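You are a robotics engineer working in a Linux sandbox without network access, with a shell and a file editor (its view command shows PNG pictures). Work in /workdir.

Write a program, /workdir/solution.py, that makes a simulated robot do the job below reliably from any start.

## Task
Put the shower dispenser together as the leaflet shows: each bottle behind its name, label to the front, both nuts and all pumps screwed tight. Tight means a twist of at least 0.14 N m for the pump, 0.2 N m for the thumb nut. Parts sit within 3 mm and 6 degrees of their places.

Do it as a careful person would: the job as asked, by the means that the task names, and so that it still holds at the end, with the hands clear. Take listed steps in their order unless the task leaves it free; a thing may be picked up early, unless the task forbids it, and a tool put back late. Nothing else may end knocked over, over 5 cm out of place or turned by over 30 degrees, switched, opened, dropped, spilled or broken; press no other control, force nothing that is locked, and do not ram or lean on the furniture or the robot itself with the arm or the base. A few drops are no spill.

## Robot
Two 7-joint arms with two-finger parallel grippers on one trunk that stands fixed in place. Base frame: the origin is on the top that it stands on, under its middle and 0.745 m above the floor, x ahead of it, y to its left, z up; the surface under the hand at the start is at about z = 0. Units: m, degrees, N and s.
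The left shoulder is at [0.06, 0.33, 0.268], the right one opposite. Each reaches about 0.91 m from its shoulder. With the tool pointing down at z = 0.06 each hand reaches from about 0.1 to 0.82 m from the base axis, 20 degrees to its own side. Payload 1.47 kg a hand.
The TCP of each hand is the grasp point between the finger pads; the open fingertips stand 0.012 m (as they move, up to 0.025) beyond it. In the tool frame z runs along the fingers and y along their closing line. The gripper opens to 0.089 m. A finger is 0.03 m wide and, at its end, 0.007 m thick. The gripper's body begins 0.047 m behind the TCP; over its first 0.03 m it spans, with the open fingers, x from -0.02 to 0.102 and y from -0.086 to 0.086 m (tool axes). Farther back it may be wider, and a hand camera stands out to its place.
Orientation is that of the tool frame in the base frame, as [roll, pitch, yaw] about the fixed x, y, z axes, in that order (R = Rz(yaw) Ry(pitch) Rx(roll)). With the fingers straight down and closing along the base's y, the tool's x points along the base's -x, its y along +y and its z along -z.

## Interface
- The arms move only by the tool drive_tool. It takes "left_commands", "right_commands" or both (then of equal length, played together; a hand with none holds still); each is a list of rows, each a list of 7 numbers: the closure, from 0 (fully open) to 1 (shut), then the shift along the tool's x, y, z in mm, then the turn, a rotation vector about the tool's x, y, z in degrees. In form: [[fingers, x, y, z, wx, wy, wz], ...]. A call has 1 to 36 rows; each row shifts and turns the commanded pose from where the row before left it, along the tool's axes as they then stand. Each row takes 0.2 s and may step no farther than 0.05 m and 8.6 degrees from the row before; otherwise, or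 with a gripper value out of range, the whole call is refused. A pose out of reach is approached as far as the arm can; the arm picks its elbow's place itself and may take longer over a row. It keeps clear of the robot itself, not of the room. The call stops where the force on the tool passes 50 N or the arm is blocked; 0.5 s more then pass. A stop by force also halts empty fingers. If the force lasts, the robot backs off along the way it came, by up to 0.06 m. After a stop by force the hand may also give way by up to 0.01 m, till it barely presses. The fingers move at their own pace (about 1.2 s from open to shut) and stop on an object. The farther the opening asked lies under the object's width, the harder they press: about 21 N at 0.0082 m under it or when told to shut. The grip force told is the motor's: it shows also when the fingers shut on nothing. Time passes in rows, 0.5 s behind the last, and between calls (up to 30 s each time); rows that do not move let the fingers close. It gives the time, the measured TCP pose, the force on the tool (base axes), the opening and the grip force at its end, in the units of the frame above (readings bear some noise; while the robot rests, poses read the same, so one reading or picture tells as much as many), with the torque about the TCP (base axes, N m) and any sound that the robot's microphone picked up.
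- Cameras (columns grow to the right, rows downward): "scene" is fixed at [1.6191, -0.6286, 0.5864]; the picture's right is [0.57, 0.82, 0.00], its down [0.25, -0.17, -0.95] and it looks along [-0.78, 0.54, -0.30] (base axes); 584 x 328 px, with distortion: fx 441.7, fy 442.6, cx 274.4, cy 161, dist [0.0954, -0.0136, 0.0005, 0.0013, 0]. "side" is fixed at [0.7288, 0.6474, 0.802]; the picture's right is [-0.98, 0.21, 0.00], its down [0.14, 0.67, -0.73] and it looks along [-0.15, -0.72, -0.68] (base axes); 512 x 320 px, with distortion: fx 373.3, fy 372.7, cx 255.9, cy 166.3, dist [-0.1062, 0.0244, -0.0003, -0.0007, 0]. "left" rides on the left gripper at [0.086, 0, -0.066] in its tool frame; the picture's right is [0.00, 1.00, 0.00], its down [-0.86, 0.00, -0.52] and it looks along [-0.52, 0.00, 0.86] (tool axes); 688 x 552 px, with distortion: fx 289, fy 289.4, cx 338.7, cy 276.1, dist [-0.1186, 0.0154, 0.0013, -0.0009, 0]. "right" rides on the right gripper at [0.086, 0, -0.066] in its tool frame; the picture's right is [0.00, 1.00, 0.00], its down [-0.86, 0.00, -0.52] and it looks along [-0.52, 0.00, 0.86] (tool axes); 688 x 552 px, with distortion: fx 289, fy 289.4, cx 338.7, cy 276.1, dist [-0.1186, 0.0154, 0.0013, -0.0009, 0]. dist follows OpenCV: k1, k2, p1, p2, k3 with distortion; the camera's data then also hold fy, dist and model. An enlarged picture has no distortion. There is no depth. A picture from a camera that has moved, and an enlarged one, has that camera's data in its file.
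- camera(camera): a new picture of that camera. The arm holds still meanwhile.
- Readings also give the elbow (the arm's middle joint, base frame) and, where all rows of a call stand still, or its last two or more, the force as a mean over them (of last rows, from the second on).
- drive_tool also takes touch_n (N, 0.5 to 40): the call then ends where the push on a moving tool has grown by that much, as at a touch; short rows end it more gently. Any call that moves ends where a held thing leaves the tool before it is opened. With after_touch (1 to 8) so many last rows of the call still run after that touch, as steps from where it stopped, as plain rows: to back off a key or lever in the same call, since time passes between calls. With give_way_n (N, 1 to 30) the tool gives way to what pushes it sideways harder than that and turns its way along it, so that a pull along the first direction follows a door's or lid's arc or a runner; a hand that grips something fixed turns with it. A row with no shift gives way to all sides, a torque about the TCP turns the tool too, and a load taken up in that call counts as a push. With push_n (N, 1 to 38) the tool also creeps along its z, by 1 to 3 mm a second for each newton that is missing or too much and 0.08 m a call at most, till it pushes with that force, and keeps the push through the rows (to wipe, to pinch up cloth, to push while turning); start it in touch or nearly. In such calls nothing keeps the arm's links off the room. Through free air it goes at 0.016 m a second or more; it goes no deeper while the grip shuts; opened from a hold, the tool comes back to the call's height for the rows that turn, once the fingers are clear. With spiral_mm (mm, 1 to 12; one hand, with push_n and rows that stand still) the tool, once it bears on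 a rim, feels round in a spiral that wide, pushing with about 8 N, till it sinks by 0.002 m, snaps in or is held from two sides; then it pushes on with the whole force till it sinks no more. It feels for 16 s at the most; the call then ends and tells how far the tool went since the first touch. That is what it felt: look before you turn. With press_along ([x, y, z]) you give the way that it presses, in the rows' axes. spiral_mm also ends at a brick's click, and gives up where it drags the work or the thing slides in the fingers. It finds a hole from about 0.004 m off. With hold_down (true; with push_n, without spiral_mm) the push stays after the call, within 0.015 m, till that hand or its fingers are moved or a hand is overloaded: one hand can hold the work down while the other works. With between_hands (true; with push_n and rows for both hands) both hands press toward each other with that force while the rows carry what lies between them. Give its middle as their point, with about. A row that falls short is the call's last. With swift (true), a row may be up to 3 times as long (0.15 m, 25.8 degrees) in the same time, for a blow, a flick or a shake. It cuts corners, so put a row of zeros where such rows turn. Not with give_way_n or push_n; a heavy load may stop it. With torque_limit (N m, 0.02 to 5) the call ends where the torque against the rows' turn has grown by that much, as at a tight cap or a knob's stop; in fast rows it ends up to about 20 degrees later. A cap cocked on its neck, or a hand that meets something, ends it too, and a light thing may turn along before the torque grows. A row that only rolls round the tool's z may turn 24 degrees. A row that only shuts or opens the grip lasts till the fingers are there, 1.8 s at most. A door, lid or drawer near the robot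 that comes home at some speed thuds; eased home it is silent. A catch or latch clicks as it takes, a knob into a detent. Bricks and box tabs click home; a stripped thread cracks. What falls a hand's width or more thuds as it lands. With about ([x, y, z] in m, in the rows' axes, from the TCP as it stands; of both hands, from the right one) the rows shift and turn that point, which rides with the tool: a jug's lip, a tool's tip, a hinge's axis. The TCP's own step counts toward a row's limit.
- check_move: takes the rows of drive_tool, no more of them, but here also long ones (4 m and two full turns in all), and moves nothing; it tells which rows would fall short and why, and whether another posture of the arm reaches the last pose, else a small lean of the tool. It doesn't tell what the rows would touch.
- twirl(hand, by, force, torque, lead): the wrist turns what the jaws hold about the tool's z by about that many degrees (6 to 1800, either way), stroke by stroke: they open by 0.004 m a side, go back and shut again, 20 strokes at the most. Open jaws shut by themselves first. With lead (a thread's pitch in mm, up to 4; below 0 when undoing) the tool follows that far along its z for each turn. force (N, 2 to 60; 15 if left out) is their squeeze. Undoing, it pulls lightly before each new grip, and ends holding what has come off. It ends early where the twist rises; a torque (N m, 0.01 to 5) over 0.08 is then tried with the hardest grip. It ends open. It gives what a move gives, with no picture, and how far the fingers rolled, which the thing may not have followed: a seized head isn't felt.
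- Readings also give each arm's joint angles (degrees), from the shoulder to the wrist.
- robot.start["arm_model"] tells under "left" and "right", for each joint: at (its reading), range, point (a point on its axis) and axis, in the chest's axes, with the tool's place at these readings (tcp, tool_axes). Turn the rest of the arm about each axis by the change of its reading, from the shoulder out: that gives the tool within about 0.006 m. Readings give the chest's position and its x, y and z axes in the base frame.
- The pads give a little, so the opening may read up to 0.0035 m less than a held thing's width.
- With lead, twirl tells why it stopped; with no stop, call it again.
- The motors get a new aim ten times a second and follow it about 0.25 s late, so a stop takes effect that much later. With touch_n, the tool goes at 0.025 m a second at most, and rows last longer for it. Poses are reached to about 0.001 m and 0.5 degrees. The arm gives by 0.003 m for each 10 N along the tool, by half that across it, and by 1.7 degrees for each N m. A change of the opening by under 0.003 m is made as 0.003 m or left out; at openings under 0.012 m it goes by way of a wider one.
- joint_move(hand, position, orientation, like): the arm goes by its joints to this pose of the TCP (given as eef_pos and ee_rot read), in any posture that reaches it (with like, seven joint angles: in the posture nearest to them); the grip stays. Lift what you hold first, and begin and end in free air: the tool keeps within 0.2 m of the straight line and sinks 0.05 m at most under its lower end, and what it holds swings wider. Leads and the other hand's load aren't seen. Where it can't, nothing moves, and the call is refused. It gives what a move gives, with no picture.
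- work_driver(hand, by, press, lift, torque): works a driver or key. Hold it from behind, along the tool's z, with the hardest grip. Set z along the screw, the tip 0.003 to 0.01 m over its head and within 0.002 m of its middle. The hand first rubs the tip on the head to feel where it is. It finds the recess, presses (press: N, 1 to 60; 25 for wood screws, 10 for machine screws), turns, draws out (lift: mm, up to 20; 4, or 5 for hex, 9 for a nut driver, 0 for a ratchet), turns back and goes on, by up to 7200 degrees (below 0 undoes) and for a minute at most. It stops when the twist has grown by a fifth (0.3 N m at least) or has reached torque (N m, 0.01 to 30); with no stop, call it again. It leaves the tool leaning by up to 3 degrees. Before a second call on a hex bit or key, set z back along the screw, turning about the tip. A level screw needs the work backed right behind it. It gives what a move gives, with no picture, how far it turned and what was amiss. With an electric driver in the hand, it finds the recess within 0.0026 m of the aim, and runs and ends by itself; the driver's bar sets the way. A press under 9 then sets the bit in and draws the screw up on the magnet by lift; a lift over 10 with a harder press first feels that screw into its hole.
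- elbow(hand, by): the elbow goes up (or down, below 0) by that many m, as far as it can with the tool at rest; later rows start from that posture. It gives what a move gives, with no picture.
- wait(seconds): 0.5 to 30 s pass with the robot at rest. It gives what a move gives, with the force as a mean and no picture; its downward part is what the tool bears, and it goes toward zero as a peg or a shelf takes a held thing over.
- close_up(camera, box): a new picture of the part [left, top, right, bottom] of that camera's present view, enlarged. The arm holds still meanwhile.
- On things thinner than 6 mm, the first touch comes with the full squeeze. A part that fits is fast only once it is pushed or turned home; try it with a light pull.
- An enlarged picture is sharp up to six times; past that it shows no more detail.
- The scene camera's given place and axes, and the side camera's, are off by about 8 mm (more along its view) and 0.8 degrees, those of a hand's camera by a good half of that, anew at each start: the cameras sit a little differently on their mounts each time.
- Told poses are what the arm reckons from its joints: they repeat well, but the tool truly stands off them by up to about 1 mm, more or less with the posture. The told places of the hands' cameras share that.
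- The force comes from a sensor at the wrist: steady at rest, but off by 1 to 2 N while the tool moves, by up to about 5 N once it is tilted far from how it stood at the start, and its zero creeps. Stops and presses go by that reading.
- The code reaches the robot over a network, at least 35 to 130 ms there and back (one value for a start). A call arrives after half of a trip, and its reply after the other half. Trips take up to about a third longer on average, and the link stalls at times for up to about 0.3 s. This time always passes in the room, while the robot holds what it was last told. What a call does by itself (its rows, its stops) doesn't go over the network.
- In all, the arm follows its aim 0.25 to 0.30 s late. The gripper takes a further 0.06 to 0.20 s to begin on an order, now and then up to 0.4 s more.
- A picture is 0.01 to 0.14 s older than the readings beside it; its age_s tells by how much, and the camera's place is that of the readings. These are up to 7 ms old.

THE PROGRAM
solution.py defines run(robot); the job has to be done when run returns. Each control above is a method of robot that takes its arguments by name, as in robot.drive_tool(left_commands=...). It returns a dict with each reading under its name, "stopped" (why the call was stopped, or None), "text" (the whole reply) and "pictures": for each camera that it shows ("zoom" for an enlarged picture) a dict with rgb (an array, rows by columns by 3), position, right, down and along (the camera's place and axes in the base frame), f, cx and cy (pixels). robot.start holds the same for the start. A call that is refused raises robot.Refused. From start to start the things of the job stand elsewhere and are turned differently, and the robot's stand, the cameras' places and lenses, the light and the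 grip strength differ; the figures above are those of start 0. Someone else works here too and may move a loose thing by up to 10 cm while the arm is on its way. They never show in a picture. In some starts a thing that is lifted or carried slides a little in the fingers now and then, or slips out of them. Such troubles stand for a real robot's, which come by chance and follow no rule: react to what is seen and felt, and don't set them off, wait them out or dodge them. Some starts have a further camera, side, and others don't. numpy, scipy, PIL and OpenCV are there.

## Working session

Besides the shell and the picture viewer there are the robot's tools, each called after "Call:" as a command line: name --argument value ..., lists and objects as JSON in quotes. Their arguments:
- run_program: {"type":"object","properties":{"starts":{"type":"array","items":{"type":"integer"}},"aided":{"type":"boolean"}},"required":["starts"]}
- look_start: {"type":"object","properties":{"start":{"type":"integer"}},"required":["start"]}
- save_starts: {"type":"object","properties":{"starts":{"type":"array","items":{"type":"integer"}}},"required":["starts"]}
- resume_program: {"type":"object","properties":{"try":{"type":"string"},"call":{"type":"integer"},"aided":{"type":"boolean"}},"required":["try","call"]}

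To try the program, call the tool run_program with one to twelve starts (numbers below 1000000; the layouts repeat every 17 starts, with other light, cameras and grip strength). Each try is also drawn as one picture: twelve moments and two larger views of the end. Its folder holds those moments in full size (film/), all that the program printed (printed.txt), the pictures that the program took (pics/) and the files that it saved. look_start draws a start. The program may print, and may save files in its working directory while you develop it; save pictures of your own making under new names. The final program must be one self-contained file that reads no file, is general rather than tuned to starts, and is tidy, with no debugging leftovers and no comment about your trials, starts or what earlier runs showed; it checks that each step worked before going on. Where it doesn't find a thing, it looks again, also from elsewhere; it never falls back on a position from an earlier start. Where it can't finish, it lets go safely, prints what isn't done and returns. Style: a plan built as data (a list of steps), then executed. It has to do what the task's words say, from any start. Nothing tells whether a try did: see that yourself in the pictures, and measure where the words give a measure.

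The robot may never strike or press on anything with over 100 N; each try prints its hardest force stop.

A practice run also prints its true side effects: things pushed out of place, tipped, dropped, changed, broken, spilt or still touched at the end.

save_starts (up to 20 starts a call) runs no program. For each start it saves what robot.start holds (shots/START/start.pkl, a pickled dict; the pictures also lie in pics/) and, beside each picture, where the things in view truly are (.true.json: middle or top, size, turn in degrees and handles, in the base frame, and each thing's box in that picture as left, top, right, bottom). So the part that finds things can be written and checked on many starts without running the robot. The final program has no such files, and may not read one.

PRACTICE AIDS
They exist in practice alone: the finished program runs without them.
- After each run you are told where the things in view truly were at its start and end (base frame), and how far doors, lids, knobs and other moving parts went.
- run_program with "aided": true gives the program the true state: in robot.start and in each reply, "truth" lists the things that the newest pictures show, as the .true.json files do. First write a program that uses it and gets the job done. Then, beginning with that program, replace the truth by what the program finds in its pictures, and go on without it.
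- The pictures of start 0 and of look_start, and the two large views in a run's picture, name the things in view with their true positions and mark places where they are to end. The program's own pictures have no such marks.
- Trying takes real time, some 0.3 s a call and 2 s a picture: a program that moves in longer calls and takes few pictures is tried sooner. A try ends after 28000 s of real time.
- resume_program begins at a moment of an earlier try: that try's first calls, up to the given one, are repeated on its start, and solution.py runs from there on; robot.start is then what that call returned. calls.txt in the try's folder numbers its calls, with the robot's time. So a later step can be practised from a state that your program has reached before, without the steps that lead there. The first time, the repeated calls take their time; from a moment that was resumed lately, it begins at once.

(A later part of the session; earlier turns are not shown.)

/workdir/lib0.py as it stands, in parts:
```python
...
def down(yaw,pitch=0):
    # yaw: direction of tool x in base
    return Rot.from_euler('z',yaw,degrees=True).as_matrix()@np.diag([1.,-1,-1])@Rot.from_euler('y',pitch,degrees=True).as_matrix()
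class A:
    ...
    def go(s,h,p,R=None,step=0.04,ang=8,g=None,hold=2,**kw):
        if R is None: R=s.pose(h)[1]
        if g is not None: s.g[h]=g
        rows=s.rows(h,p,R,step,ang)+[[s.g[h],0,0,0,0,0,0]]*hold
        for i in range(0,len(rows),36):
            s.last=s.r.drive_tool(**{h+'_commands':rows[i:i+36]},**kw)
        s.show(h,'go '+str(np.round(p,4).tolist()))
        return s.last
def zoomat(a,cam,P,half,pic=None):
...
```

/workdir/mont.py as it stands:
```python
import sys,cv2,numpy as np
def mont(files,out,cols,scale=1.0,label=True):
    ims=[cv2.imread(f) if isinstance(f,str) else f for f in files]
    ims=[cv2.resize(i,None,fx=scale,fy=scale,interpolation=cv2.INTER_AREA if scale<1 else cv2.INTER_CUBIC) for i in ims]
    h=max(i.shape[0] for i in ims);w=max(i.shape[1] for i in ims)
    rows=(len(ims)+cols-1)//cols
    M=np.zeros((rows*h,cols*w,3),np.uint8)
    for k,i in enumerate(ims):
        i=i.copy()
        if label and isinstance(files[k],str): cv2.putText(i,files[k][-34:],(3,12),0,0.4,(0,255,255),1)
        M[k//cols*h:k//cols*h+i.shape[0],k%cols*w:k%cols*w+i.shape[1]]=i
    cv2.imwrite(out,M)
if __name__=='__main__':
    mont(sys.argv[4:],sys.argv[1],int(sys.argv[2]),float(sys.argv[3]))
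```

View /workdir/v/a.png

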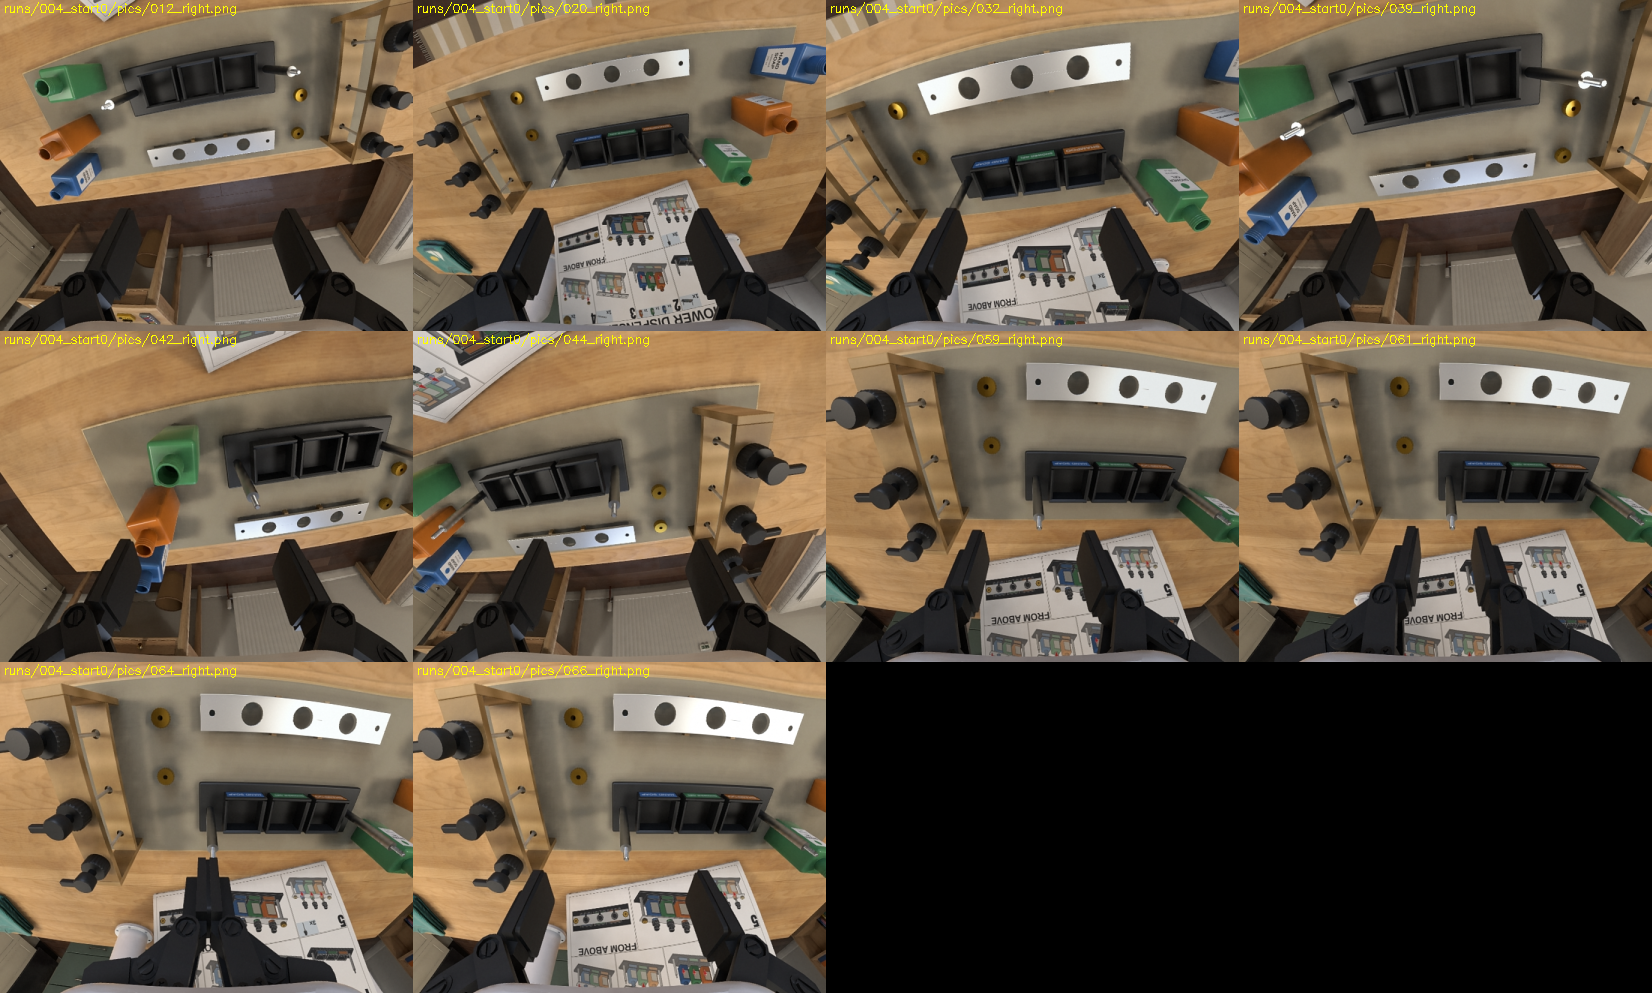

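```bash
cd /workdir; cat > off.py <<'E'
import numpy as np, cv2, json, glob
from scipy.spatial.transform import Rotation as Rot
from scipy.optimize import least_squares
def loadpic(f):
    d=json.load(open(f[:-4]+'.json')); d['rgb']=cv2.imread(f)[:,:,::-1].copy(); d['file']=f; return d
class V:
    def __init__(s,d):
        s.d=d; s.rgb=d['rgb']; R=np.array([d['right'],d['down'],d['along']],float).T
        u,_,vt=np.linalg.svd(R); s.R0=u@vt; s.p0=np.array(d['position'],float)
        s.K=np.array([[d['f'],0,d['cx']],[0,d.get('fy',d['f']),d['cy']],[0,0,1.]]); s.D=np.array(d.get('dist',[0]*5),float)
        s.set(np.zeros(6))
    def set(s,c): s.R=s.R0@Rot.from_rotvec(c[3:]).as_matrix(); s.p=s.p0+s.R0@c[:3]
    def proj(s,P):
        q=(np.asarray(P,float)-s.p)@s.R; x=q[...,0]/q[...,2]; y=q[...,1]/q[...,2]; r=x*x+y*y; k1,k2,p1,p2,k3=s.D
        g=1+r*(k1+r*(k2+r*k3))
        return np.stack([s.K[0,0]*(x*g+2*p1*x*y+p2*(r+2*x*x))+s.K[0,2],s.K[1,1]*(y*g+p1*(r+2*y*y)+2*p2*x*y)+s.K[1,2]],-1)
    def norm(s,uv):
        uv=np.asarray(uv,float).reshape(-1,1,2)
        n=cv2.undistortPointsIter(uv,s.K,s.D,None,None,(3,40,1e-9)).reshape(-1,2)
        return np.c_[n,np.ones(len(n))]
    def ray(s,uv): r=s.norm(uv)@s.R.T; return r/np.linalg.norm(r,axis=1)[:,None]
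    def hit(s,uv,z):
        r=s.ray(uv); return s.p+r*((z-s.p[2])/r[:,2])[:,None]
    def ortho(s,x0,x1,y0,y1,z,res):
        X,Y=np.meshgrid(np.arange(x0,x1,res),np.arange(y0,y1,res),indexing='ij')
        P=np.stack([X,Y,X*0+z],-1); uv=s.proj(P).astype(np.float32)
        q=(P-s.p)@s.R; uv[(q[...,2]<=0)|(np.hypot(q[...,0],q[...,1])>1.9*q[...,2])]=-5
        return cv2.remap(s.rgb,uv[...,0],uv[...,1],cv2.INTER_CUBIC),uv
E
cat > ba0.py <<'E'
from off import *
import sys,itertools
fs=sorted(glob.glob(sys.argv[1]+'/pics/*_right.png'))[1:20]
vs=[V(loadpic(f)) for f in fs]
sift=cv2.SIFT_create(contrastThreshold=0.015)
F=[]
for v in vs:
    o,uv=v.ortho(0.15,0.75,-0.5,0.45,0.02,0.001)
    m=((uv[...,0]>3)&(uv[...,1]>3)&(uv[...,0]<684)&(uv[...,1]<340)).astype(np.uint8)
    k,d=sift.detectAndCompute(cv2.cvtColor(o,cv2.COLOR_RGB2GRAY),cv2.erode(m,np.ones((9,9))))
    pt=np.array([q.pt for q in k])-0.25
    P=np.c_[0.15+pt[:,1]*0.001,-0.5+pt[:,0]*0.001,np.full(len(pt),0.02)]
    F.append((P,v.norm(v.proj(P)),d))
M=[]
bf=cv2.BFMatcher()
for i,j in itertools.combinations(range(len(vs)),2):
    for a,b in bf.knnMatch(F[i][2],F[j][2],k=2):
        if a.distance<0.7*b.distance and np.linalg.norm(F[i][0][a.queryIdx]-F[j][0][a.trainIdx])<0.04: M.append((i,j,F[i][1][a.queryIdx],F[j][1][a.trainIdx]))
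I=np.array([m[0] for m in M]);J=np.array([m[1] for m in M]);A=np.array([m[2] for m in M]);B=np.array([m[3] for m in M])
print(len(M))
def tri(c):
    for v in vs:v.set(c)
    R=np.array([v.R for v in vs]);p=np.array([v.p for v in vs])
    a=np.einsum('nij,nj->ni',R[I],A);b=np.einsum('nij,nj->ni',R[J],B)
    n=np.cross(a,b);nn=np.linalg.norm(n,axis=1);d=p[J]-p[I]
    ta=np.einsum('ni,ni->n',np.cross(d,b),n)/nn**2
    return np.einsum('ni,ni->n',d,n)/nn*1000,p[I]+a*ta[:,None]
r=least_squares(lambda c:np.r_[tri(c)[0],c[:3]/0.005*0.3,c[3:]/0.008*0.3],np.zeros(6),loss='cauchy',f_scale=0.5,x_scale=0.001)
print(r.x[:3]*1000,np.degrees(r.x[3:]),np.percentile(abs(r.fun),[50,80,90]))
e,P=tri(r.x); g=abs(e)<1
print(np.histogram(P[g,2]*1000,np.arange(-6,32,1)))
np.save('c004.npy',r.x)
E
python3 ba0.py runs/004_start0
```

```text
3786
[-2.3880399  -3.39392451  3.59879724] [ 0.0439091  -0.03291238 -0.25827986] [0.4113129  1.70219615 5.46543048]
(array([ 11,  14,  32,  54, 120, 243, 148,  68,  36,  27,  13,  12,   9,
         6,  13,  13,  22,  14,  16,  10,   7,  10,  11,  15,  12,  15,
        18,  27,  30,  47,  90, 119, 219,  93,  25,  21,  22]), array([-6, -5, -4, -3, -2, -1,  0,  1,  2,  3,  4,  5,  6,  7,  8,  9, 10,
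       11, 12, 13, 14, 15, 16, 17, 18, 19, 20, 21, 22, 23, 24, 25, 26, 27,
       28, 29, 30, 31]))
```

```bash
cd /workdir; cat > m1.py <<'E'
from off import *
c=np.load('c004.npy')
v=V(loadpic('runs/002_start0/pics/016_zoom.png'));v.set(c)
def H(P): return np.round((np.array(P)-[0.515,-0.03,0])*1000,1)
im=cv2.resize(v.rgb[:,:,::-1],None,fx=2.5,fy=2.5,interpolation=cv2.INTER_CUBIC)
im=(255*(im/255.)**0.55).astype(np.uint8)
cv2.imwrite('v/a.png',im[700:])
print('bar')
for uv in [(12,61),(637,62),(603,173),(45,173),(61,120),(587,120),(174,119),(324.5,119),(475.5,119),(294.5,119),(354.5,119),(52,120),(70.5,120)]:
    print(uv,H(v.hit([uv],0.027)[0]))
E
python3 m1.py
```

```text
bar
(12, 61) [161.5 135.3  27. ]
(637, 62) [ 161.4 -137.4   27. ]
(603, 173) [ 118.3 -137.5   27. ]
(45, 173) [118.2 135.5  27. ]
(61, 120) [139.9 120.8  27. ]
(587, 120) [ 140.1 -122.5   27. ]
(174, 119) [140.4  68.6  27. ]
(324.5, 119) [140.4  -0.9  27. ]
(475.5, 119) [140.5 -70.8  27. ]
(294.5, 119) [140.4  13.   27. ]
(354.5, 119) [140.4 -14.8  27. ]
(52, 120) [139.9 125.   27. ]
(70.5, 120) [139.9 116.4  27. ]
```

View /workdir/v/a.png

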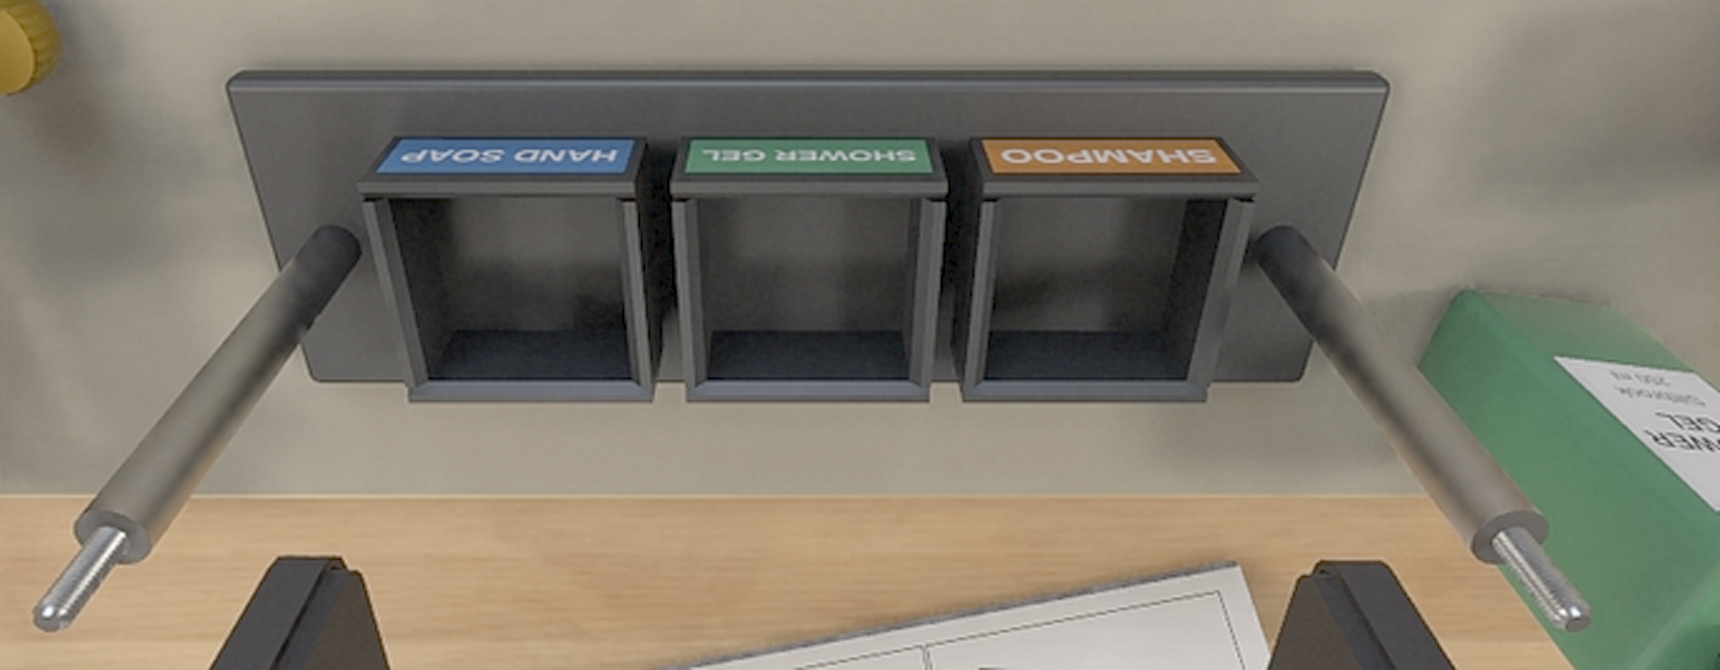

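```bash
cd /workdir; cat > m1.py <<'E'
from off import *
c=np.load('c004.npy')
v=V(loadpic('runs/002_start0/pics/016_zoom.png'));v.set(c)
def H(P): return np.round((np.array(P)-[0.5152,-0.0309,0])*1000,1)
def px(x,y): return [((x+0.5)/2.5-0.5,(y+700+0.5)/2.5-0.5)]
def sym(name,a,b,half):
    f=lambda z:(v.hit(px(*a),z[0])[0,1]-v.hit(px(*b),z[0])[0,1])-2*half
    z=least_squares(f,[0.05]).x[0]; print(name,H(v.hit(px(*a),z)[0]),H(v.hit(px(*b),z)[0]))
sym('shoulder',(112.5,537),(1511,537),0.122)
sym('tip',(49,619),(1575,619),0.122)
print('shoulder d',H(v.hit(px(75,535),0.123)[0]),H(v.hit(px(150,540),0.123)[0]))
sym('postfoot',(335,247),(1281,247),0.122)
sym('pocket back top left edges',(409,402),(962,402),0.07)
sym('pocket front top',(358,187),(982,187),0.07)
sym('pocket front foot',(394,137),(971,137),0.07)
sym('plate top',(377,173),(987,173),0.07)
sym('plate bot',(401,140),(980,140),0.07)
for n,z,pts in (('rim',0.044,[(409,402),(653,402),(687,402),(929,402),(358,187),(641,187),(671,187),(948,187)]),('floor',0.017,[(394,137),(646,137),(679,137),(934,137),(711,331),(905,331),(227,85),(1390,85),(311,381),(1301,381)]),('plate',0.037,[(684,173),(932,173)]),('plate',0.021,[(689,140),(926,140)])):
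    for p in pts: print(n,p,H(v.hit(px(*p),z)[0]))
E
python3 m1.py
cat lib0.py > solution.py; cat >> solution.py <<'E'
def run(robot):
    a=A(robot); h='right'
    a.go('left',[0.35,0.55,0.36])
    a.go(h,[0.56,-0.2,0.30],down(100))
    a.go(h,[0.56,-0.26,0.22],down(10))
    a.go(h,[0.53,-0.26,0.2],down(0,20))
    p=zoomat(a,h,[0.47,-0.23,0.08],130)
    zoomat(a,h,[0.47,-0.23,0.125],60,p)
    a.go(h,[0.56,-0.1,0.25],down(0))
    a.go(h,[0.56,0.1,0.25],down(-90))
    a.go(h,[0.56,0.17,0.2],down(-90,25))
    p=zoomat(a,h,[0.56,0.247,0.1],140)
    zoomat(a,h,[0.56,0.247,0.14],70,p)
    a.go(h,[0.56,0.1,0.25],down(-90))
    a.go(h,[0.53,0.2,0.25],down(-140))
    a.go(h,[0.43,0.2,0.21],down(-150,20))
    p=zoomat(a,h,[0.485,0.247,0.13],80)
E
```

```text
shoulder [  0.2 122.  125.4] [  -0.3 -122.   125.4]
tip [  0.2 122.2 143.5] [  -0.5 -121.8  143.5]
shoulder d [ -1.6 130.6 123. ] [ -2.8 117.7 123. ]
postfoot [  0.3 121.9  21.6] [   0.  -122.1   21.6]
pocket back top left edges [-30.9 101.1  46.2] [-31.1 -38.9  46.2]
pocket front top [ 28.9 101.3  45.5] [ 28.8 -38.7  45.5]
pocket front foot [ 30.8 100.6  21.7] [ 30.7 -39.4  21.7]
plate top [29.3 99.2 38.9] [ 29.2 -40.8  38.9]
plate bot [30.6 98.6 22.9] [ 30.5 -41.4  22.9]
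rim (409, 402) [-32.6 102.2  44. ]
rim (653, 402) [-32.7  39.8  44. ]
rim (687, 402) [-32.7  31.1  44. ]
rim (929, 402) [-32.8 -30.8  44. ]
rim (358, 187) [ 28.2 102.   44. ]
rim (641, 187) [28.1 38.2 44. ]
rim (671, 187) [28.1 31.4 44. ]
rim (948, 187) [ 28.1 -31.3  44. ]
floor (394, 137) [ 28.8 102.6  17. ]
floor (646, 137) [28.8 40.3 17. ]
floor (679, 137) [28.8 32.1 17. ]
floor (934, 137) [ 28.7 -31.   17. ]
floor (711, 331) [-28.8  26.7  17. ]
floor (905, 331) [-28.9 -26.8  17. ]
floor (227, 85) [ 42.3 140.   17. ]
floor (1390, 85) [  42.2 -140.2   17. ]
floor (311, 381) [-45.7 140.9  17. ]
floor (1301, 381) [ -46.1 -140.5   17. ]
plate (684, 173) [28.3 29.1 37. ]
plate (932, 173) [ 28.3 -28.4  37. ]
plate (689, 140) [29.7 29.2 21. ]
plate (926, 140) [ 29.6 -28.6  21. ]
```

Call:
run_program --starts '[0]' --aided true

```text
start 0: the program ran to its end; ended at 24 s after 18 calls; force stops 0; side effects: none; picture: runs/005_start0/film.png
truly, at the start (base frame, m): shampoo bottle middle [0.56, -0.288, 0.075], turned 96.0 degrees; shower gel bottle middle [0.47, -0.23, 0.075], turned 82.0 degrees; hand soap bottle middle [0.642, -0.324, 0.075], turned 167.0 degrees; locking bar middle [0.655, -0.03, 0.024], turned 90.0 degrees; pump middle [0.635, 0.247, 0.091], turned -180.0 degrees; pump middle [0.56, 0.247, 0.091], turned -180.0 degrees; pump middle [0.485, 0.247, 0.091], turned -180.0 degrees; thumb nut middle [0.65, 0.16, 0.017], turned 90.0 degrees; thumb nut middle [0.57, 0.16, 0.017], turned 90.0 degrees; shower dispenser leaflet middle [0.235, 0.001, 0.133], turned 105.0 degrees; dispenser holder middle [0.515, -0.03, 0.077], turned 90.0 degrees; beige work board middle [0.56, -0.03, 0.061], turned 90.0 degrees
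truly, at the end (base frame, m): shampoo bottle middle [0.56, -0.288, 0.075], turned 96.0 degrees; shower gel bottle middle [0.47, -0.23, 0.075], turned 82.0 degrees; hand soap bottle middle [0.642, -0.324, 0.075], turned 167.0 degrees; locking bar middle [0.655, -0.03, 0.024], turned 90.0 degrees; pump middle [0.635, 0.247, 0.091], turned -180.0 degrees; pump middle [0.56, 0.247, 0.091], turned -180.0 degrees; pump middle [0.485, 0.247, 0.091], turned -180.0 degrees; thumb nut middle [0.65, 0.16, 0.017], turned 90.0 degrees; thumb nut middle [0.57, 0.16, 0.017], turned 90.0 degrees; beige work board middle [0.56, -0.03, 0.061], turned 90.0 degrees; dispenser holder middle [0.515, -0.03, 0.077], turned 90.0 degrees; shower dispenser leaflet middle [0.235, 0.001, 0.133], turned 105.0 degrees; red work board middle [0.44, 0.08, -0.17], turned 90.0 degrees
l go [0.35, 0.55, 0.36] [0.3498, 0.5502, 0.3602] [180.0, -0.1, -179.9] F [-0.5, 0.1, -0.3] M [-0.02, -0.08, 0.0] op 0.0888 0.1 j [61, -64, -49, 112, -48, 113, -169]  
r go [0.56, -0.2, 0.3] [0.5598, -0.2001, 0.2996] [-179.9, -0.1, 100.0] F [-0.2, -0.2, -0.1] M [0.03, -0.04, -0.01] op 0.0888 0.0 j [70, 15, -64, 96, 14, 78, -95]  
r go [0.56, -0.26, 0.22] [0.5603, -0.2604, 0.2211] [-179.9, 0.0, 10.2] F [-0.2, 0.2, -0.5] M [-0.04, -0.02, 0.0] op 0.0888 0.1 j [77, 26, -79, 108, 28, 69, -22]  
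r go [0.53, -0.26, 0.2] [0.5296, -0.2599, 0.1999] [-180.0, -20.1, -0.1] F [-0.4, -0.1, -0.3] M [0.04, -0.06, 0.0] op 0.0888 0.0 j [115, 28, -108, 136, 39, 38, -19]  
r go [0.56, -0.1, 0.25] [0.5606, -0.0991, 0.2499] [179.9, 0.1, -0.2] F [-0.8, 0.2, -0.4] M [-0.04, -0.11, -0.01] op 0.0888 0.0 j [80, 34, -73, 93, 33, 78, 4]  
r go [0.56, 0.1, 0.25] [0.5588, 0.0992, 0.2493] [180.0, -0.3, -89.7] F [-0.3, -0.1, -0.4] M [0.01, -0.04, 0.0] op 0.0888 0.2 j [68, 58, -70, 50, 53, 97, 111]  
r go [0.56, 0.17, 0.2] [0.5597, 0.1152, 0.2387] [-179.8, -5.5, -89.8] F [-0.3, 0.2, -0.4] M [-0.04, -0.05, 0.0] op 0.0888 0.0 j [55, 65, -66, 24, 53, 106, 121]  
r go [0.56, 0.1, 0.25] [0.5599, 0.0995, 0.2503] [-180.0, 0.0, -90.0] F [-0.2, 0.1, -0.2] M [-0.01, -0.02, 0.0] op 0.0888 0.1 j [68, 58, -70, 50, 53, 97, 112]  
r go [0.53, 0.2, 0.25] [0.5441, 0.1509, 0.2504] [-179.9, 0.1, -116.1] F [-0.4, 0.0, -0.1] M [0.0, -0.06, 0.0] op 0.0888 0.1 j [55, 65, -63, 21, 56, 104, 152]  
r go [0.43, 0.2, 0.21] [0.5265, 0.1562, 0.2447] [179.7, -2.1, -120.3] F [-0.1, 0.5, -0.3] M [-0.09, 0.0, 0.0] op 0.0888 0.0 j [57, 64, -57, 24, 49, 104, 157]
```

```bash
cd /workdir; P=runs/005_start0/pics; Z=($(ls $P/*zoom.png)); echo ${Z[@]}; python3 - <<E
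import cv2,numpy as np
from mont import mont
fs="${Z[@]}".split()
mont([(255*(cv2.imread(f)/255.)**0.6).astype(np.uint8) for f in fs[:2]+fs[3:5]],'v/a.png',2,1)
E
```

```text
runs/005_start0/pics/008_zoom.png runs/005_start0/pics/009_zoom.png runs/005_start0/pics/015_zoom.png runs/005_start0/pics/016_zoom.png runs/005_start0/pics/022_zoom.png
```

View /workdir/v/a.png

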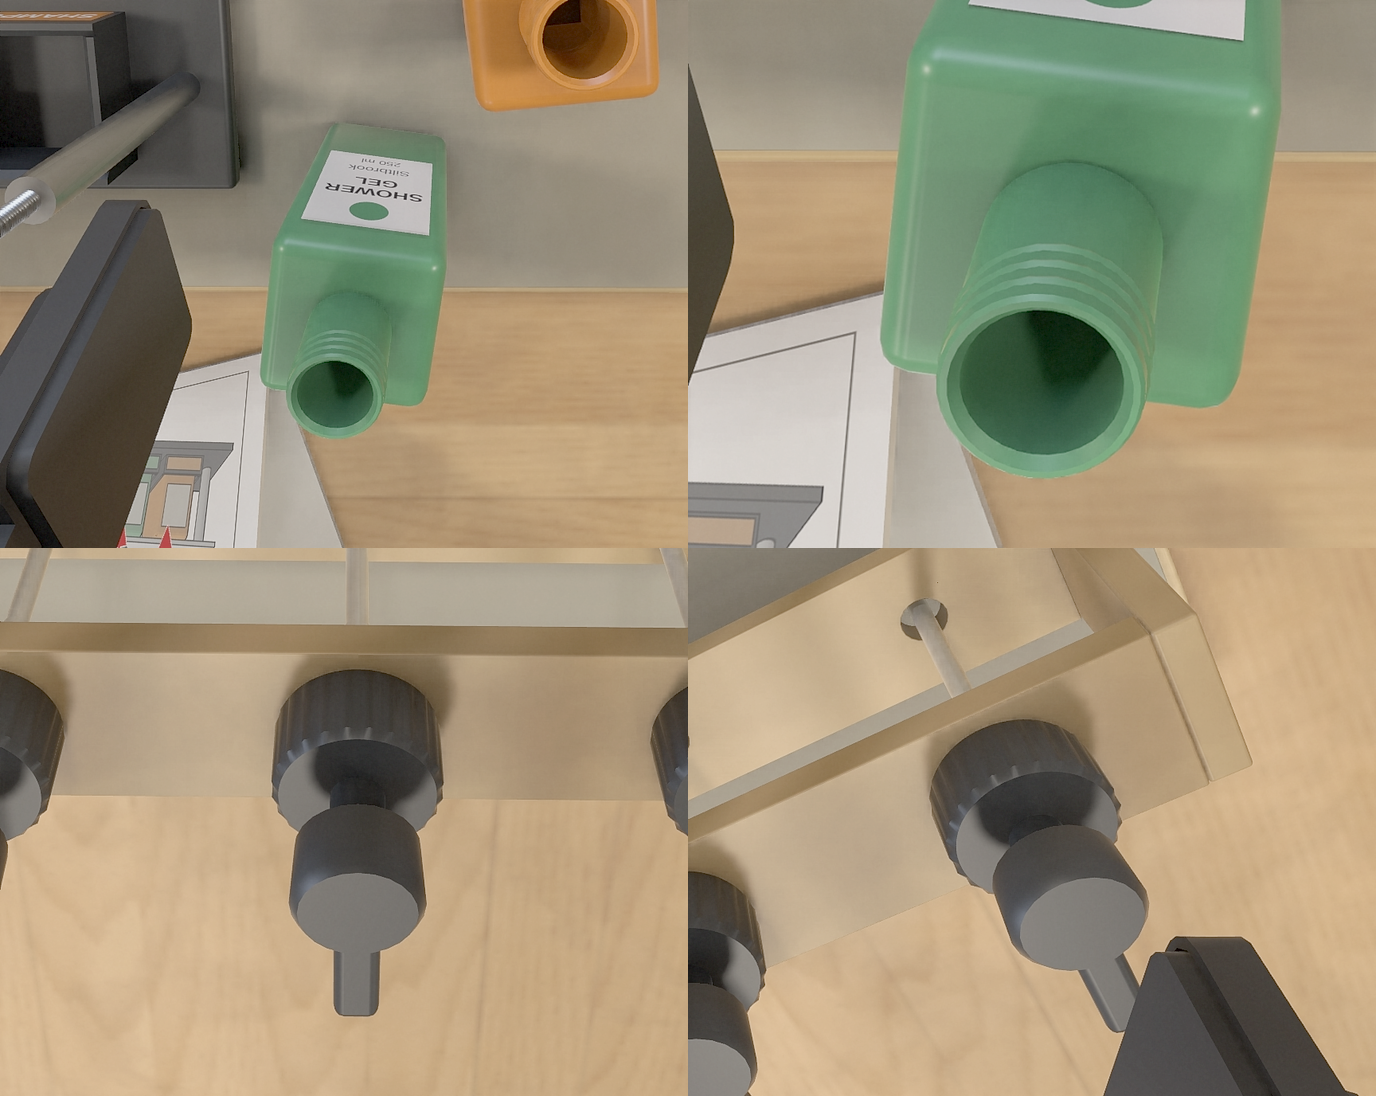

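```bash
cd /workdir; cat > m2.py <<'E'
from off import *
c=np.load('c004.npy')
def L(f): v=V(loadpic(f));v.set(c);return v
def rz(v,uv,ax,r):
    # z at which ray is at radius r from the axis (near side, far side)
    d=v.ray([uv])[0];o=v.p[:2]-ax;a=d[:2]@d[:2];b=o@d[:2];cc=o@o-r*r
    D=b*b-a*cc
    return [round(1000*(v.p[2]+d[2]*(-b+s*np.sqrt(max(D,0)))/a),1) for s in(-1,1)]
def sil(v,uv,ax):
    d=v.ray([uv])[0];o=v.p[:2]-ax;t=-(o@d[:2])/(d[:2]@d[:2]);P=v.p+t*d
    return round(np.linalg.norm(P[:2]-ax)*1000,2),round(P[2]*1000,1)
v=L('runs/005_start0/pics/009_zoom.png')
cen=v.hit([(1042-688,381)],0.14)[0];print('neck centre',cen)
ax=cen[:2]
for p in [(960,383),(1124,385),(938,375),(1146,395),(1042,310),(1040,456),(1040,478),(949,380),(1135,388)]: print(p,np.linalg.norm(v.hit([(p[0]-688,p[1])],0.14)[0,:2]-ax)*1000)
print('sil',[sil(v,(x-688,y),ax) for x,y in[(988,215),(1163,245),(1153,345),(945,335)]])
print('neck foot',rz(v,(1080-688,161),ax,0.012),'rings',[rz(v,(1058-688,y),ax,0.0125) for y in (247,263,279,295)])
n=np.array([np.cos(np.radians(-8)),np.sin(np.radians(-8))])
def face(v,uv,ax,n,dist):
    d=v.ray([uv])[0];t=(dist-(v.p[:2]-ax)@n)/(d[:2]@n);P=v.p+t*d
    return np.round([(P[:2]-ax)@[-n[1],n[0]]*1000,P[2]*1000],1)
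v=L('runs/005_start0/pics/008_zoom.png')
print('label',[face(v,p,ax,n,0.0253) for p in[(331,150),(432,163),(429,235),(301,220),(369,211),(349,210),(389,212)]])
v=L('runs/005_start0/pics/016_zoom.png')
cen=v.hit([(357.5,912-548)],0.161)[0];ax=cen[:2];print('pump',cen)
print('top r',[np.linalg.norm(v.hit([(x,y-548)],0.161)[0,:2]-ax)*1000 for x,y in[(296,912),(419,912),(357,872)]])
print('sil',[sil(v,(x,y-548),ax) for x,y in[(290,905),(426,905),(293,850),(272,785),(443,785),(275,720),(330,795),(385,795)]])
print('head bottom',rz(v,(357,804-548),ax,0.011),'collar top',rz(v,(357,738-548),ax,0.0155),'collar bot',rz(v,(357,670-548),ax,0.016))
print('nozzle',[np.round((v.hit([(x,y-548)],0.159)[0,:2]-ax)*1000,1) for x,y in[(334,1010),(379,1010),(357,1016)]])
v=V(loadpic('runs/003_start0/pics/012_zoom.png'))
print(v.K[0,0],v.rgb.shape, v.proj([[0.56,0.247,z] for z in (0.161,0.151)]))
im=cv2.resize(v.rgb[40:327,220:400,::-1],None,fx=3.5,fy=3.5,interpolation=cv2.INTER_CUBIC);cv2.imwrite('v/a.png',(255*(im/255.)**0.6).astype(np.uint8))
E
python3 m2.py
```

```text
neck centre [ 0.4713514  -0.23081343  0.14      ]
(960, 383) 9.346488909972498
(1124, 385) 9.336715839962048
(938, 375) 11.827808338885855
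(1146, 395) 11.94476521627662
(1042, 310) 9.095126382404553
(1040, 456) 9.82586671555703
(1040, 478) 12.746413874740593
(949, 380) 10.579594917861645
(1135, 388) 10.606789539063868
sil [(np.float64(11.53), np.float64(114.0)), (np.float64(11.84), np.float64(113.1)), (np.float64(12.07), np.float64(132.2)), (np.float64(12.09), np.float64(137.2))]
neck foot [np.float64(115.0), np.float64(77.8)] rings [[np.float64(133.5), np.float64(98.8)], [np.float64(136.3), np.float64(102.2)], [np.float64(139.1), np.float64(105.5)], [np.float64(141.7), np.float64(108.7)]]
label [array([18.6, 48.7]), array([-18.8,  48.3]), array([-18.8, 102.9]), array([ 18.4, 103.9]), array([-0.2, 92.8]), array([ 5.8, 93.9]), array([-6.2, 91.7])]
pump [0.55971883 0.23902034 0.161     ]
top r [np.float64(10.572801345372152), np.float64(10.56522101324714), np.float64(10.135962315728078)]
sil [(np.float64(11.64), np.float64(160.2)), (np.float64(11.81), np.float64(160.2)), (np.float64(11.58), np.float64(149.5)), (np.float64(16.14), np.float64(136.1)), (np.float64(16.26), np.float64(136.1)), (np.float64(16.42), np.float64(120.6)), (np.float64(5.12), np.float64(137.3)), (np.float64(5.25), np.float64(137.3))]
head bottom [np.float64(148.3), np.float64(130.2)] collar top [np.float64(137.8), np.float64(110.0)] collar bot [np.float64(121.9), np.float64(90.4)]
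nozzle [array([ 4. , 29.9]), array([-4.2, 29.7]), array([-0.2, 31.5])]
2840.4 (327, 584, 3) [[295.58416259  90.43383705]
 [295.0818258  109.31681107]]
```

View /workdir/v/a.png

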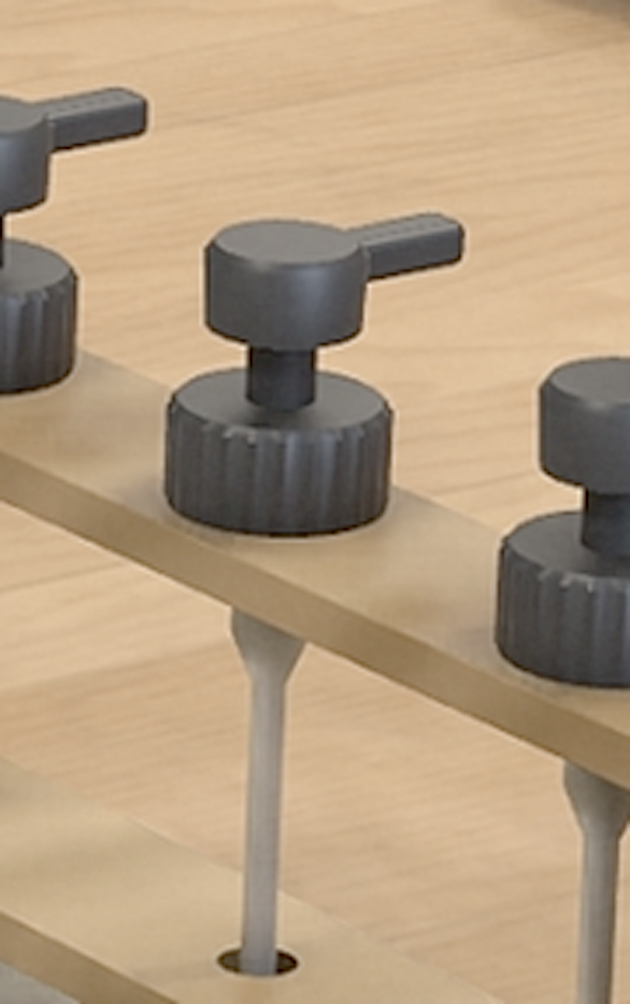

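```bash
cd /workdir; cat > lib1.py <<'E'
import numpy as np, cv2, pickle
from scipy.spatial.transform import Rotation as Rot
def Rof(rpy): return Rot.from_euler('xyz',rpy,degrees=True).as_matrix()
def Rz(d): return Rot.from_euler('z',d,degrees=True).as_matrix()
def down(yaw,pitch=0): return Rz(yaw)@np.diag([1.,-1,-1])@Rot.from_euler('y',pitch,degrees=True).as_matrix()
def wrap(a): return (a+180)%360-180
class Arm:
    def __init__(s,robot,h,sh):
        s.r=robot; s.h=h; s.sh=sh; s.g=0.; s.m=robot.start['arm_model'][h] if 'arm_model' in robot.start else None
        s.side=1 if h=='left' else -1
    def rd(s,k): return np.array(s.sh['last'][s.h+'_'+k])
    @property
    def p(s): return s.rd('eef_pos')
    @property
    def R(s): return Rof(s.rd('ee_rot'))
    def az(s,p): return np.degrees(np.arctan2(p[1]-0.33*s.side,p[0]-0.06))
    @property
    def yaw(s):
        R=s.R; y=np.degrees(np.arctan2(R[1,0],R[0,0])); e=s.az(s.p)+s.side*s.rd('joint angles')[6]
        return e+wrap(y-e)
    def show(s,tag=''):
        l=s.sh['last'];h=s.h
        ex=[x for x in l['text'].split('\n') if not x.startswith(('t:','left_','right_','chest','left joints','right joints'))]
        print('%.0f'%l.get('t',0),h[0],tag,l[h+'_eef_pos'],l[h+'_ee_rot'],'F',l[h+'_contact_force'],'M',l[h+'_moment'],'op',l[h+'_opening'],l[h+'_finger_force'],'j',[round(x) for x in l[h+'_joint angles']][::2],' | '.join(ex))
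    def call(s,name,tag='',**kw):
        s.sh['last']=getattr(s.r,name)(**kw); s.show(tag or name); return s.sh['last']
    def raw(s,rows,tag='raw',**kw): return s.call('drive_tool',tag,**{s.h+'_commands':[[float(x) for x in r] for r in rows]},**kw)
    def still(s,n=3,**kw): return s.raw([[s.g,0,0,0,0,0,0]]*n,'still',**kw)
    def grip(s,w):
        s.g=float(np.clip(1-w/0.0888,0,1)); return s.raw([[s.g,0,0,0,0,0,0]]*3,'grip')
    def go(s,p,yaw=None,pitch=0,step=0.04,ang=8,w=None,hold=2,exact=False,**kw):
        p=np.array(p,float); y0=s.yaw
        if w is not None: s.g=float(np.clip(1-w/0.0888,0,1))
        if yaw is None: yaw=y0
        elif not exact: a=s.az(p); yaw=a+wrap(yaw-a)
        p0,R0=s.p,s.R
        l0=Rot.from_matrix(down(y0).T@R0).as_rotvec(); l1=np.radians([0,pitch,0])
        n=max(1,int(np.ceil(max(np.linalg.norm(p-p0)/step,np.hypot(yaw-y0,np.degrees(np.linalg.norm(l1-l0)))/ang))))
        rows=[];Rc=R0
        for i in range(1,n+1):
            Rn=down(y0+(yaw-y0)*i/n)@Rot.from_rotvec(l0+(l1-l0)*i/n).as_matrix()
            rows.append([s.g,*(Rc.T@(p-p0)/n*1000),*Rot.from_matrix(Rc.T@Rn).as_rotvec(degrees=True)]);Rc=Rn
        rows+=[[s.g,0,0,0,0,0,0]]*hold
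        for i in range(0,len(rows),36):
            l=s.raw(rows[i:i+36],'go',**kw)
            if l['stopped']: break
        return l
    def fine(s,p,yaw,n=4):
        for i in range(n):
            s.go(p,yaw)
            if np.linalg.norm((s.p-p)[:2])<0.0004: break
    def zoom(s,P,half,pic=None,cam=None):
        cam=cam or s.h
        pic=pic or s.r.camera(camera=cam)['pictures'][cam]
        q=np.array([pic['right'],pic['down'],pic['along']])@(np.array(P)-pic['position'])
        K=np.array([[pic['f'],0,pic['cx']],[0,pic['fy'],pic['cy']],[0,0,1]])
        u,v=cv2.projectPoints(q[None],np.zeros(3),np.zeros(3),K,np.array(pic['dist']))[0].ravel()
        h,w=pic['rgb'].shape[:2]; hv=half*h/w
        u=np.clip(u,half,w-half);v=np.clip(v,hv,h-hv)
        r=s.r.close_up(camera=cam,box=[int(u-half),int(v-hv),int(u+half),int(v+hv)])
        s.sh['truth']=r.get('truth')
        return pic
def arms(robot):
    sh={'last':robot.start}
    if 'left_eef_pos' not in robot.start: sh['last']=robot.wait(seconds=0.5)
    return Arm(robot,'left',sh),Arm(robot,'right',sh)
def truth(robot,name,cam='side'):
    t=robot.camera(camera=cam).get('truth')
    if isinstance(t,dict): t=t.get('things',t)
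    out=[x for x in t if name in x['name']]
    for x in out: print('   TRUE',{k:v for k,v in x.items() if k not in('box','size')})
    return out
E
cat lib1.py > solution.py; cat >> solution.py <<'E'
def run(robot):
    L,R=arms(robot)
    L.go([0.35,0.5,0.36])
    for (x,y,yaw),u in (((0.47,-0.23,82),0),((0.56,-0.288,96),-0.07),((0.642,-0.324,167),0.07)):
        ty=yaw-90
        R.go([x,y,0.3],ty,w=0.06)
        R.fine([x,y,0.18],ty)
        R.go([x,y,0.139],ty,touch_n=8)
        R.grip(0)
        R.zoom(R.p,120)
        R.go([x,y,0.30],ty)
        R.still(4)
        R.zoom(R.p,120)
        R.go([0.515,-0.03+u,0.3],0)
        R.fine([0.515,-0.03+u,0.185],0)
        R.go([0.515,-0.03+u,0.140],0,step=0.005,touch_n=6)
        R.still()
        R.grip(0.05)
        R.go([0.515,-0.03+u,0.3],0)
    truth(robot,'bottle')
    R.go([0.655,-0.03,0.25],90,w=0.07)
    R.fine([0.655,-0.03,0.07],90)
    R.zoom(R.p,200)
    R.go([0.655,-0.03,0.034],90,touch_n=6)
    R.grip(0)
    R.go([0.655,-0.03,0.2],90)
    R.still(4)
    R.go([0.515,-0.03,0.2],90)
    R.fine([0.515,-0.03,0.166],90)
    R.zoom(R.p,200)
    R.go([0.515,-0.03,0.13],90,step=0.004,touch_n=6)
    R.still()
    R.grip(0.07)
    R.go([0.515,-0.03,0.28],90)
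    truth(robot,'')
    R.go([0.45,-0.4,0.32],90)
E
```

```text
(no output)
```

Call:
run_program --starts '[0]' --aided true

```text
start 0: the program ran to its end; ended at 130 s after 84 calls; force stops 0; side effects: none; picture: runs/006_start0/film.png
truly, at the start (base frame, m): shampoo bottle middle [0.56, -0.288, 0.075], turned 96.0 degrees; shower gel bottle middle [0.47, -0.23, 0.075], turned 82.0 degrees; hand soap bottle middle [0.642, -0.324, 0.075], turned 167.0 degrees; locking bar middle [0.655, -0.03, 0.024], turned 90.0 degrees; pump middle [0.635, 0.247, 0.091], turned -180.0 degrees; pump middle [0.56, 0.247, 0.091], turned -180.0 degrees; pump middle [0.485, 0.247, 0.091], turned -180.0 degrees; thumb nut middle [0.65, 0.16, 0.017], turned 90.0 degrees; thumb nut middle [0.57, 0.16, 0.017], turned 90.0 degrees; shower dispenser leaflet middle [0.235, 0.001, 0.133], turned 105.0 degrees; dispenser holder middle [0.515, -0.03, 0.077], turned 90.0 degrees; beige work board middle [0.56, -0.03, 0.061], turned 90.0 degrees
truly, at the end (base frame, m): shampoo bottle middle [0.515, -0.1, 0.087], turned 90.0 degrees; shower gel bottle middle [0.515, -0.03, 0.087], turned 90.0 degrees; hand soap bottle middle [0.515, 0.04, 0.087], turned 90.0 degrees; locking bar middle [0.516, -0.029, 0.129], turned 90.0 degrees; pump middle [0.635, 0.247, 0.091], turned -180.0 degrees; pump middle [0.56, 0.247, 0.091], turned -180.0 degrees; pump middle [0.485, 0.247, 0.091], turned -180.0 degrees; thumb nut middle [0.65, 0.16, 0.017], turned 90.0 degrees; thumb nut middle [0.57, 0.16, 0.017], turned 90.0 degrees
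0.1999] [-179.9, -0.1, 90.0] F [-0.2, -0.7, -1.8] M [0.1, -0.02, 0.0] op 0.0437 21.1 j [42, -9, 3, -59] 
120 r go [0.5152, -0.0302, 0.1662] [-179.9, -0.1, 90.0] F [-0.5, -0.3, -1.6] M [0.05, -0.06, 0.0] op 0.0437 20.7 j [41, -9, 3, -59] 
122 r go [0.5156, -0.0302, 0.1482] [-179.9, -0.1, 90.0] F [-0.4, -0.5, 0.1] M [0.04, -0.02, -0.01] op 0.0437 20.3 j [41, -8, 3, -59] stopped in row 8 (right hand): the force on the tool changed by as much as was asked; the commanded pose now lies on the row's line, as far along as the tool got
123 r still [0.5156, -0.0302, 0.1482] [-179.9, -0.1, 90.0] F [-0.3, -0.4, -0.3] M [0.04, -0.01, 0.0] op 0.0437 20.7 j [41, -8, 3, -59] 
125 r grip [0.5154, -0.0301, 0.1482] [179.9, 0.1, 90.0] F [-0.4, 0.1, -0.3] M [-0.01, -0.05, -0.01] op 0.0703 0.0 j [41, -8, 3, -59] 
127 r go [0.5142, -0.0299, 0.2804] [179.9, 0.1, 90.0] F [0.2, 0.0, -0.5] M [-0.01, 0.03, 0.0] op 0.0703 0.0 j [40, -8, 2, -58] 
   TRUE {'name': 'shampoo bottle', 'centre': [0.515, -0.1, 0.087], 'yaw': 90.0, 'tilt': 0, 'foot_top_z': [0.021, 0.152]}
   TRUE {'name': 'shower gel bottle', 'centre': [0.515, -0.03, 0.087], 'yaw': 90.0, 'tilt': 0, 'foot_top_z': [0.021, 0.152]}
   TRUE {'name': 'hand soap bottle', 'centre': [0.515, 0.04, 0.087], 'yaw': 90.0, 'tilt': 0, 'foot_top_z': [0.021, 0.152]}
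   TRUE {'name': 'locking bar', 'centre': [0.516, -0.029, 0.129], 'yaw': 90.0, 'tilt': 0, 'foot_top_z': [0.126, 0.132]}
   TRUE {'name': 'pump', 'centre': [0.635, 0.247, 0.091], 'yaw': -180.0, 'tilt': 0, 'foot_top_z': [0.021, 0.161]}
   TRUE {'name': 'pump', 'centre': [0.56, 0.247, 0.091], 'yaw': -180.0, 'tilt': 0, 'foot_top_z': [0.021, 0.161]}
   TRUE {'name': 'pump', 'centre': [0.485, 0.247, 0.091], 'yaw': -180.0, 'tilt': 0, 'foot_top_z': [0.021, 0.161]}
   TRUE {'name': 'thumb nut', 'centre': [0.65, 0.16, 0.017], 'yaw': 90.0, 'tilt': 0, 'foot_top_z': [0.009, 0.025]}
   TRUE {'name': 'thumb nut', 'centre': [0.57, 0.16, 0.017], 'yaw': 90.0, 'tilt': 0, 'foot_top_z': [0.009, 0.025]}
   TRUE {'name': 'dispenser holder', 'centre': [0.515, -0.03, 0.077], 'yaw': 90.0, 'tilt': 0, 'foot_top_z': [0.009, 0.145]}
   TRUE {'name': 'beige work board', 'centre': [0.56, -0.03, 0.061], 'yaw': 90.0, 'tilt': 0, 'foot_top_z': [0.0, 0.121]}
   TRUE {'name': 'shower dispenser leaflet', 'centre': [0.235, 0.001, 0.133], 'yaw': 105.0, 'tilt': 0, 'foot_top_z': [0.0, 0.265]}
130 r go [0.4497, -0.3998, 0.319] [179.9, 0.1, 90.0] F [-0.1, -0.2, -0.7] M [0.04, -0.02, -0.01] op 0.0703 0.1 j [24, -29, -9, -92]
```

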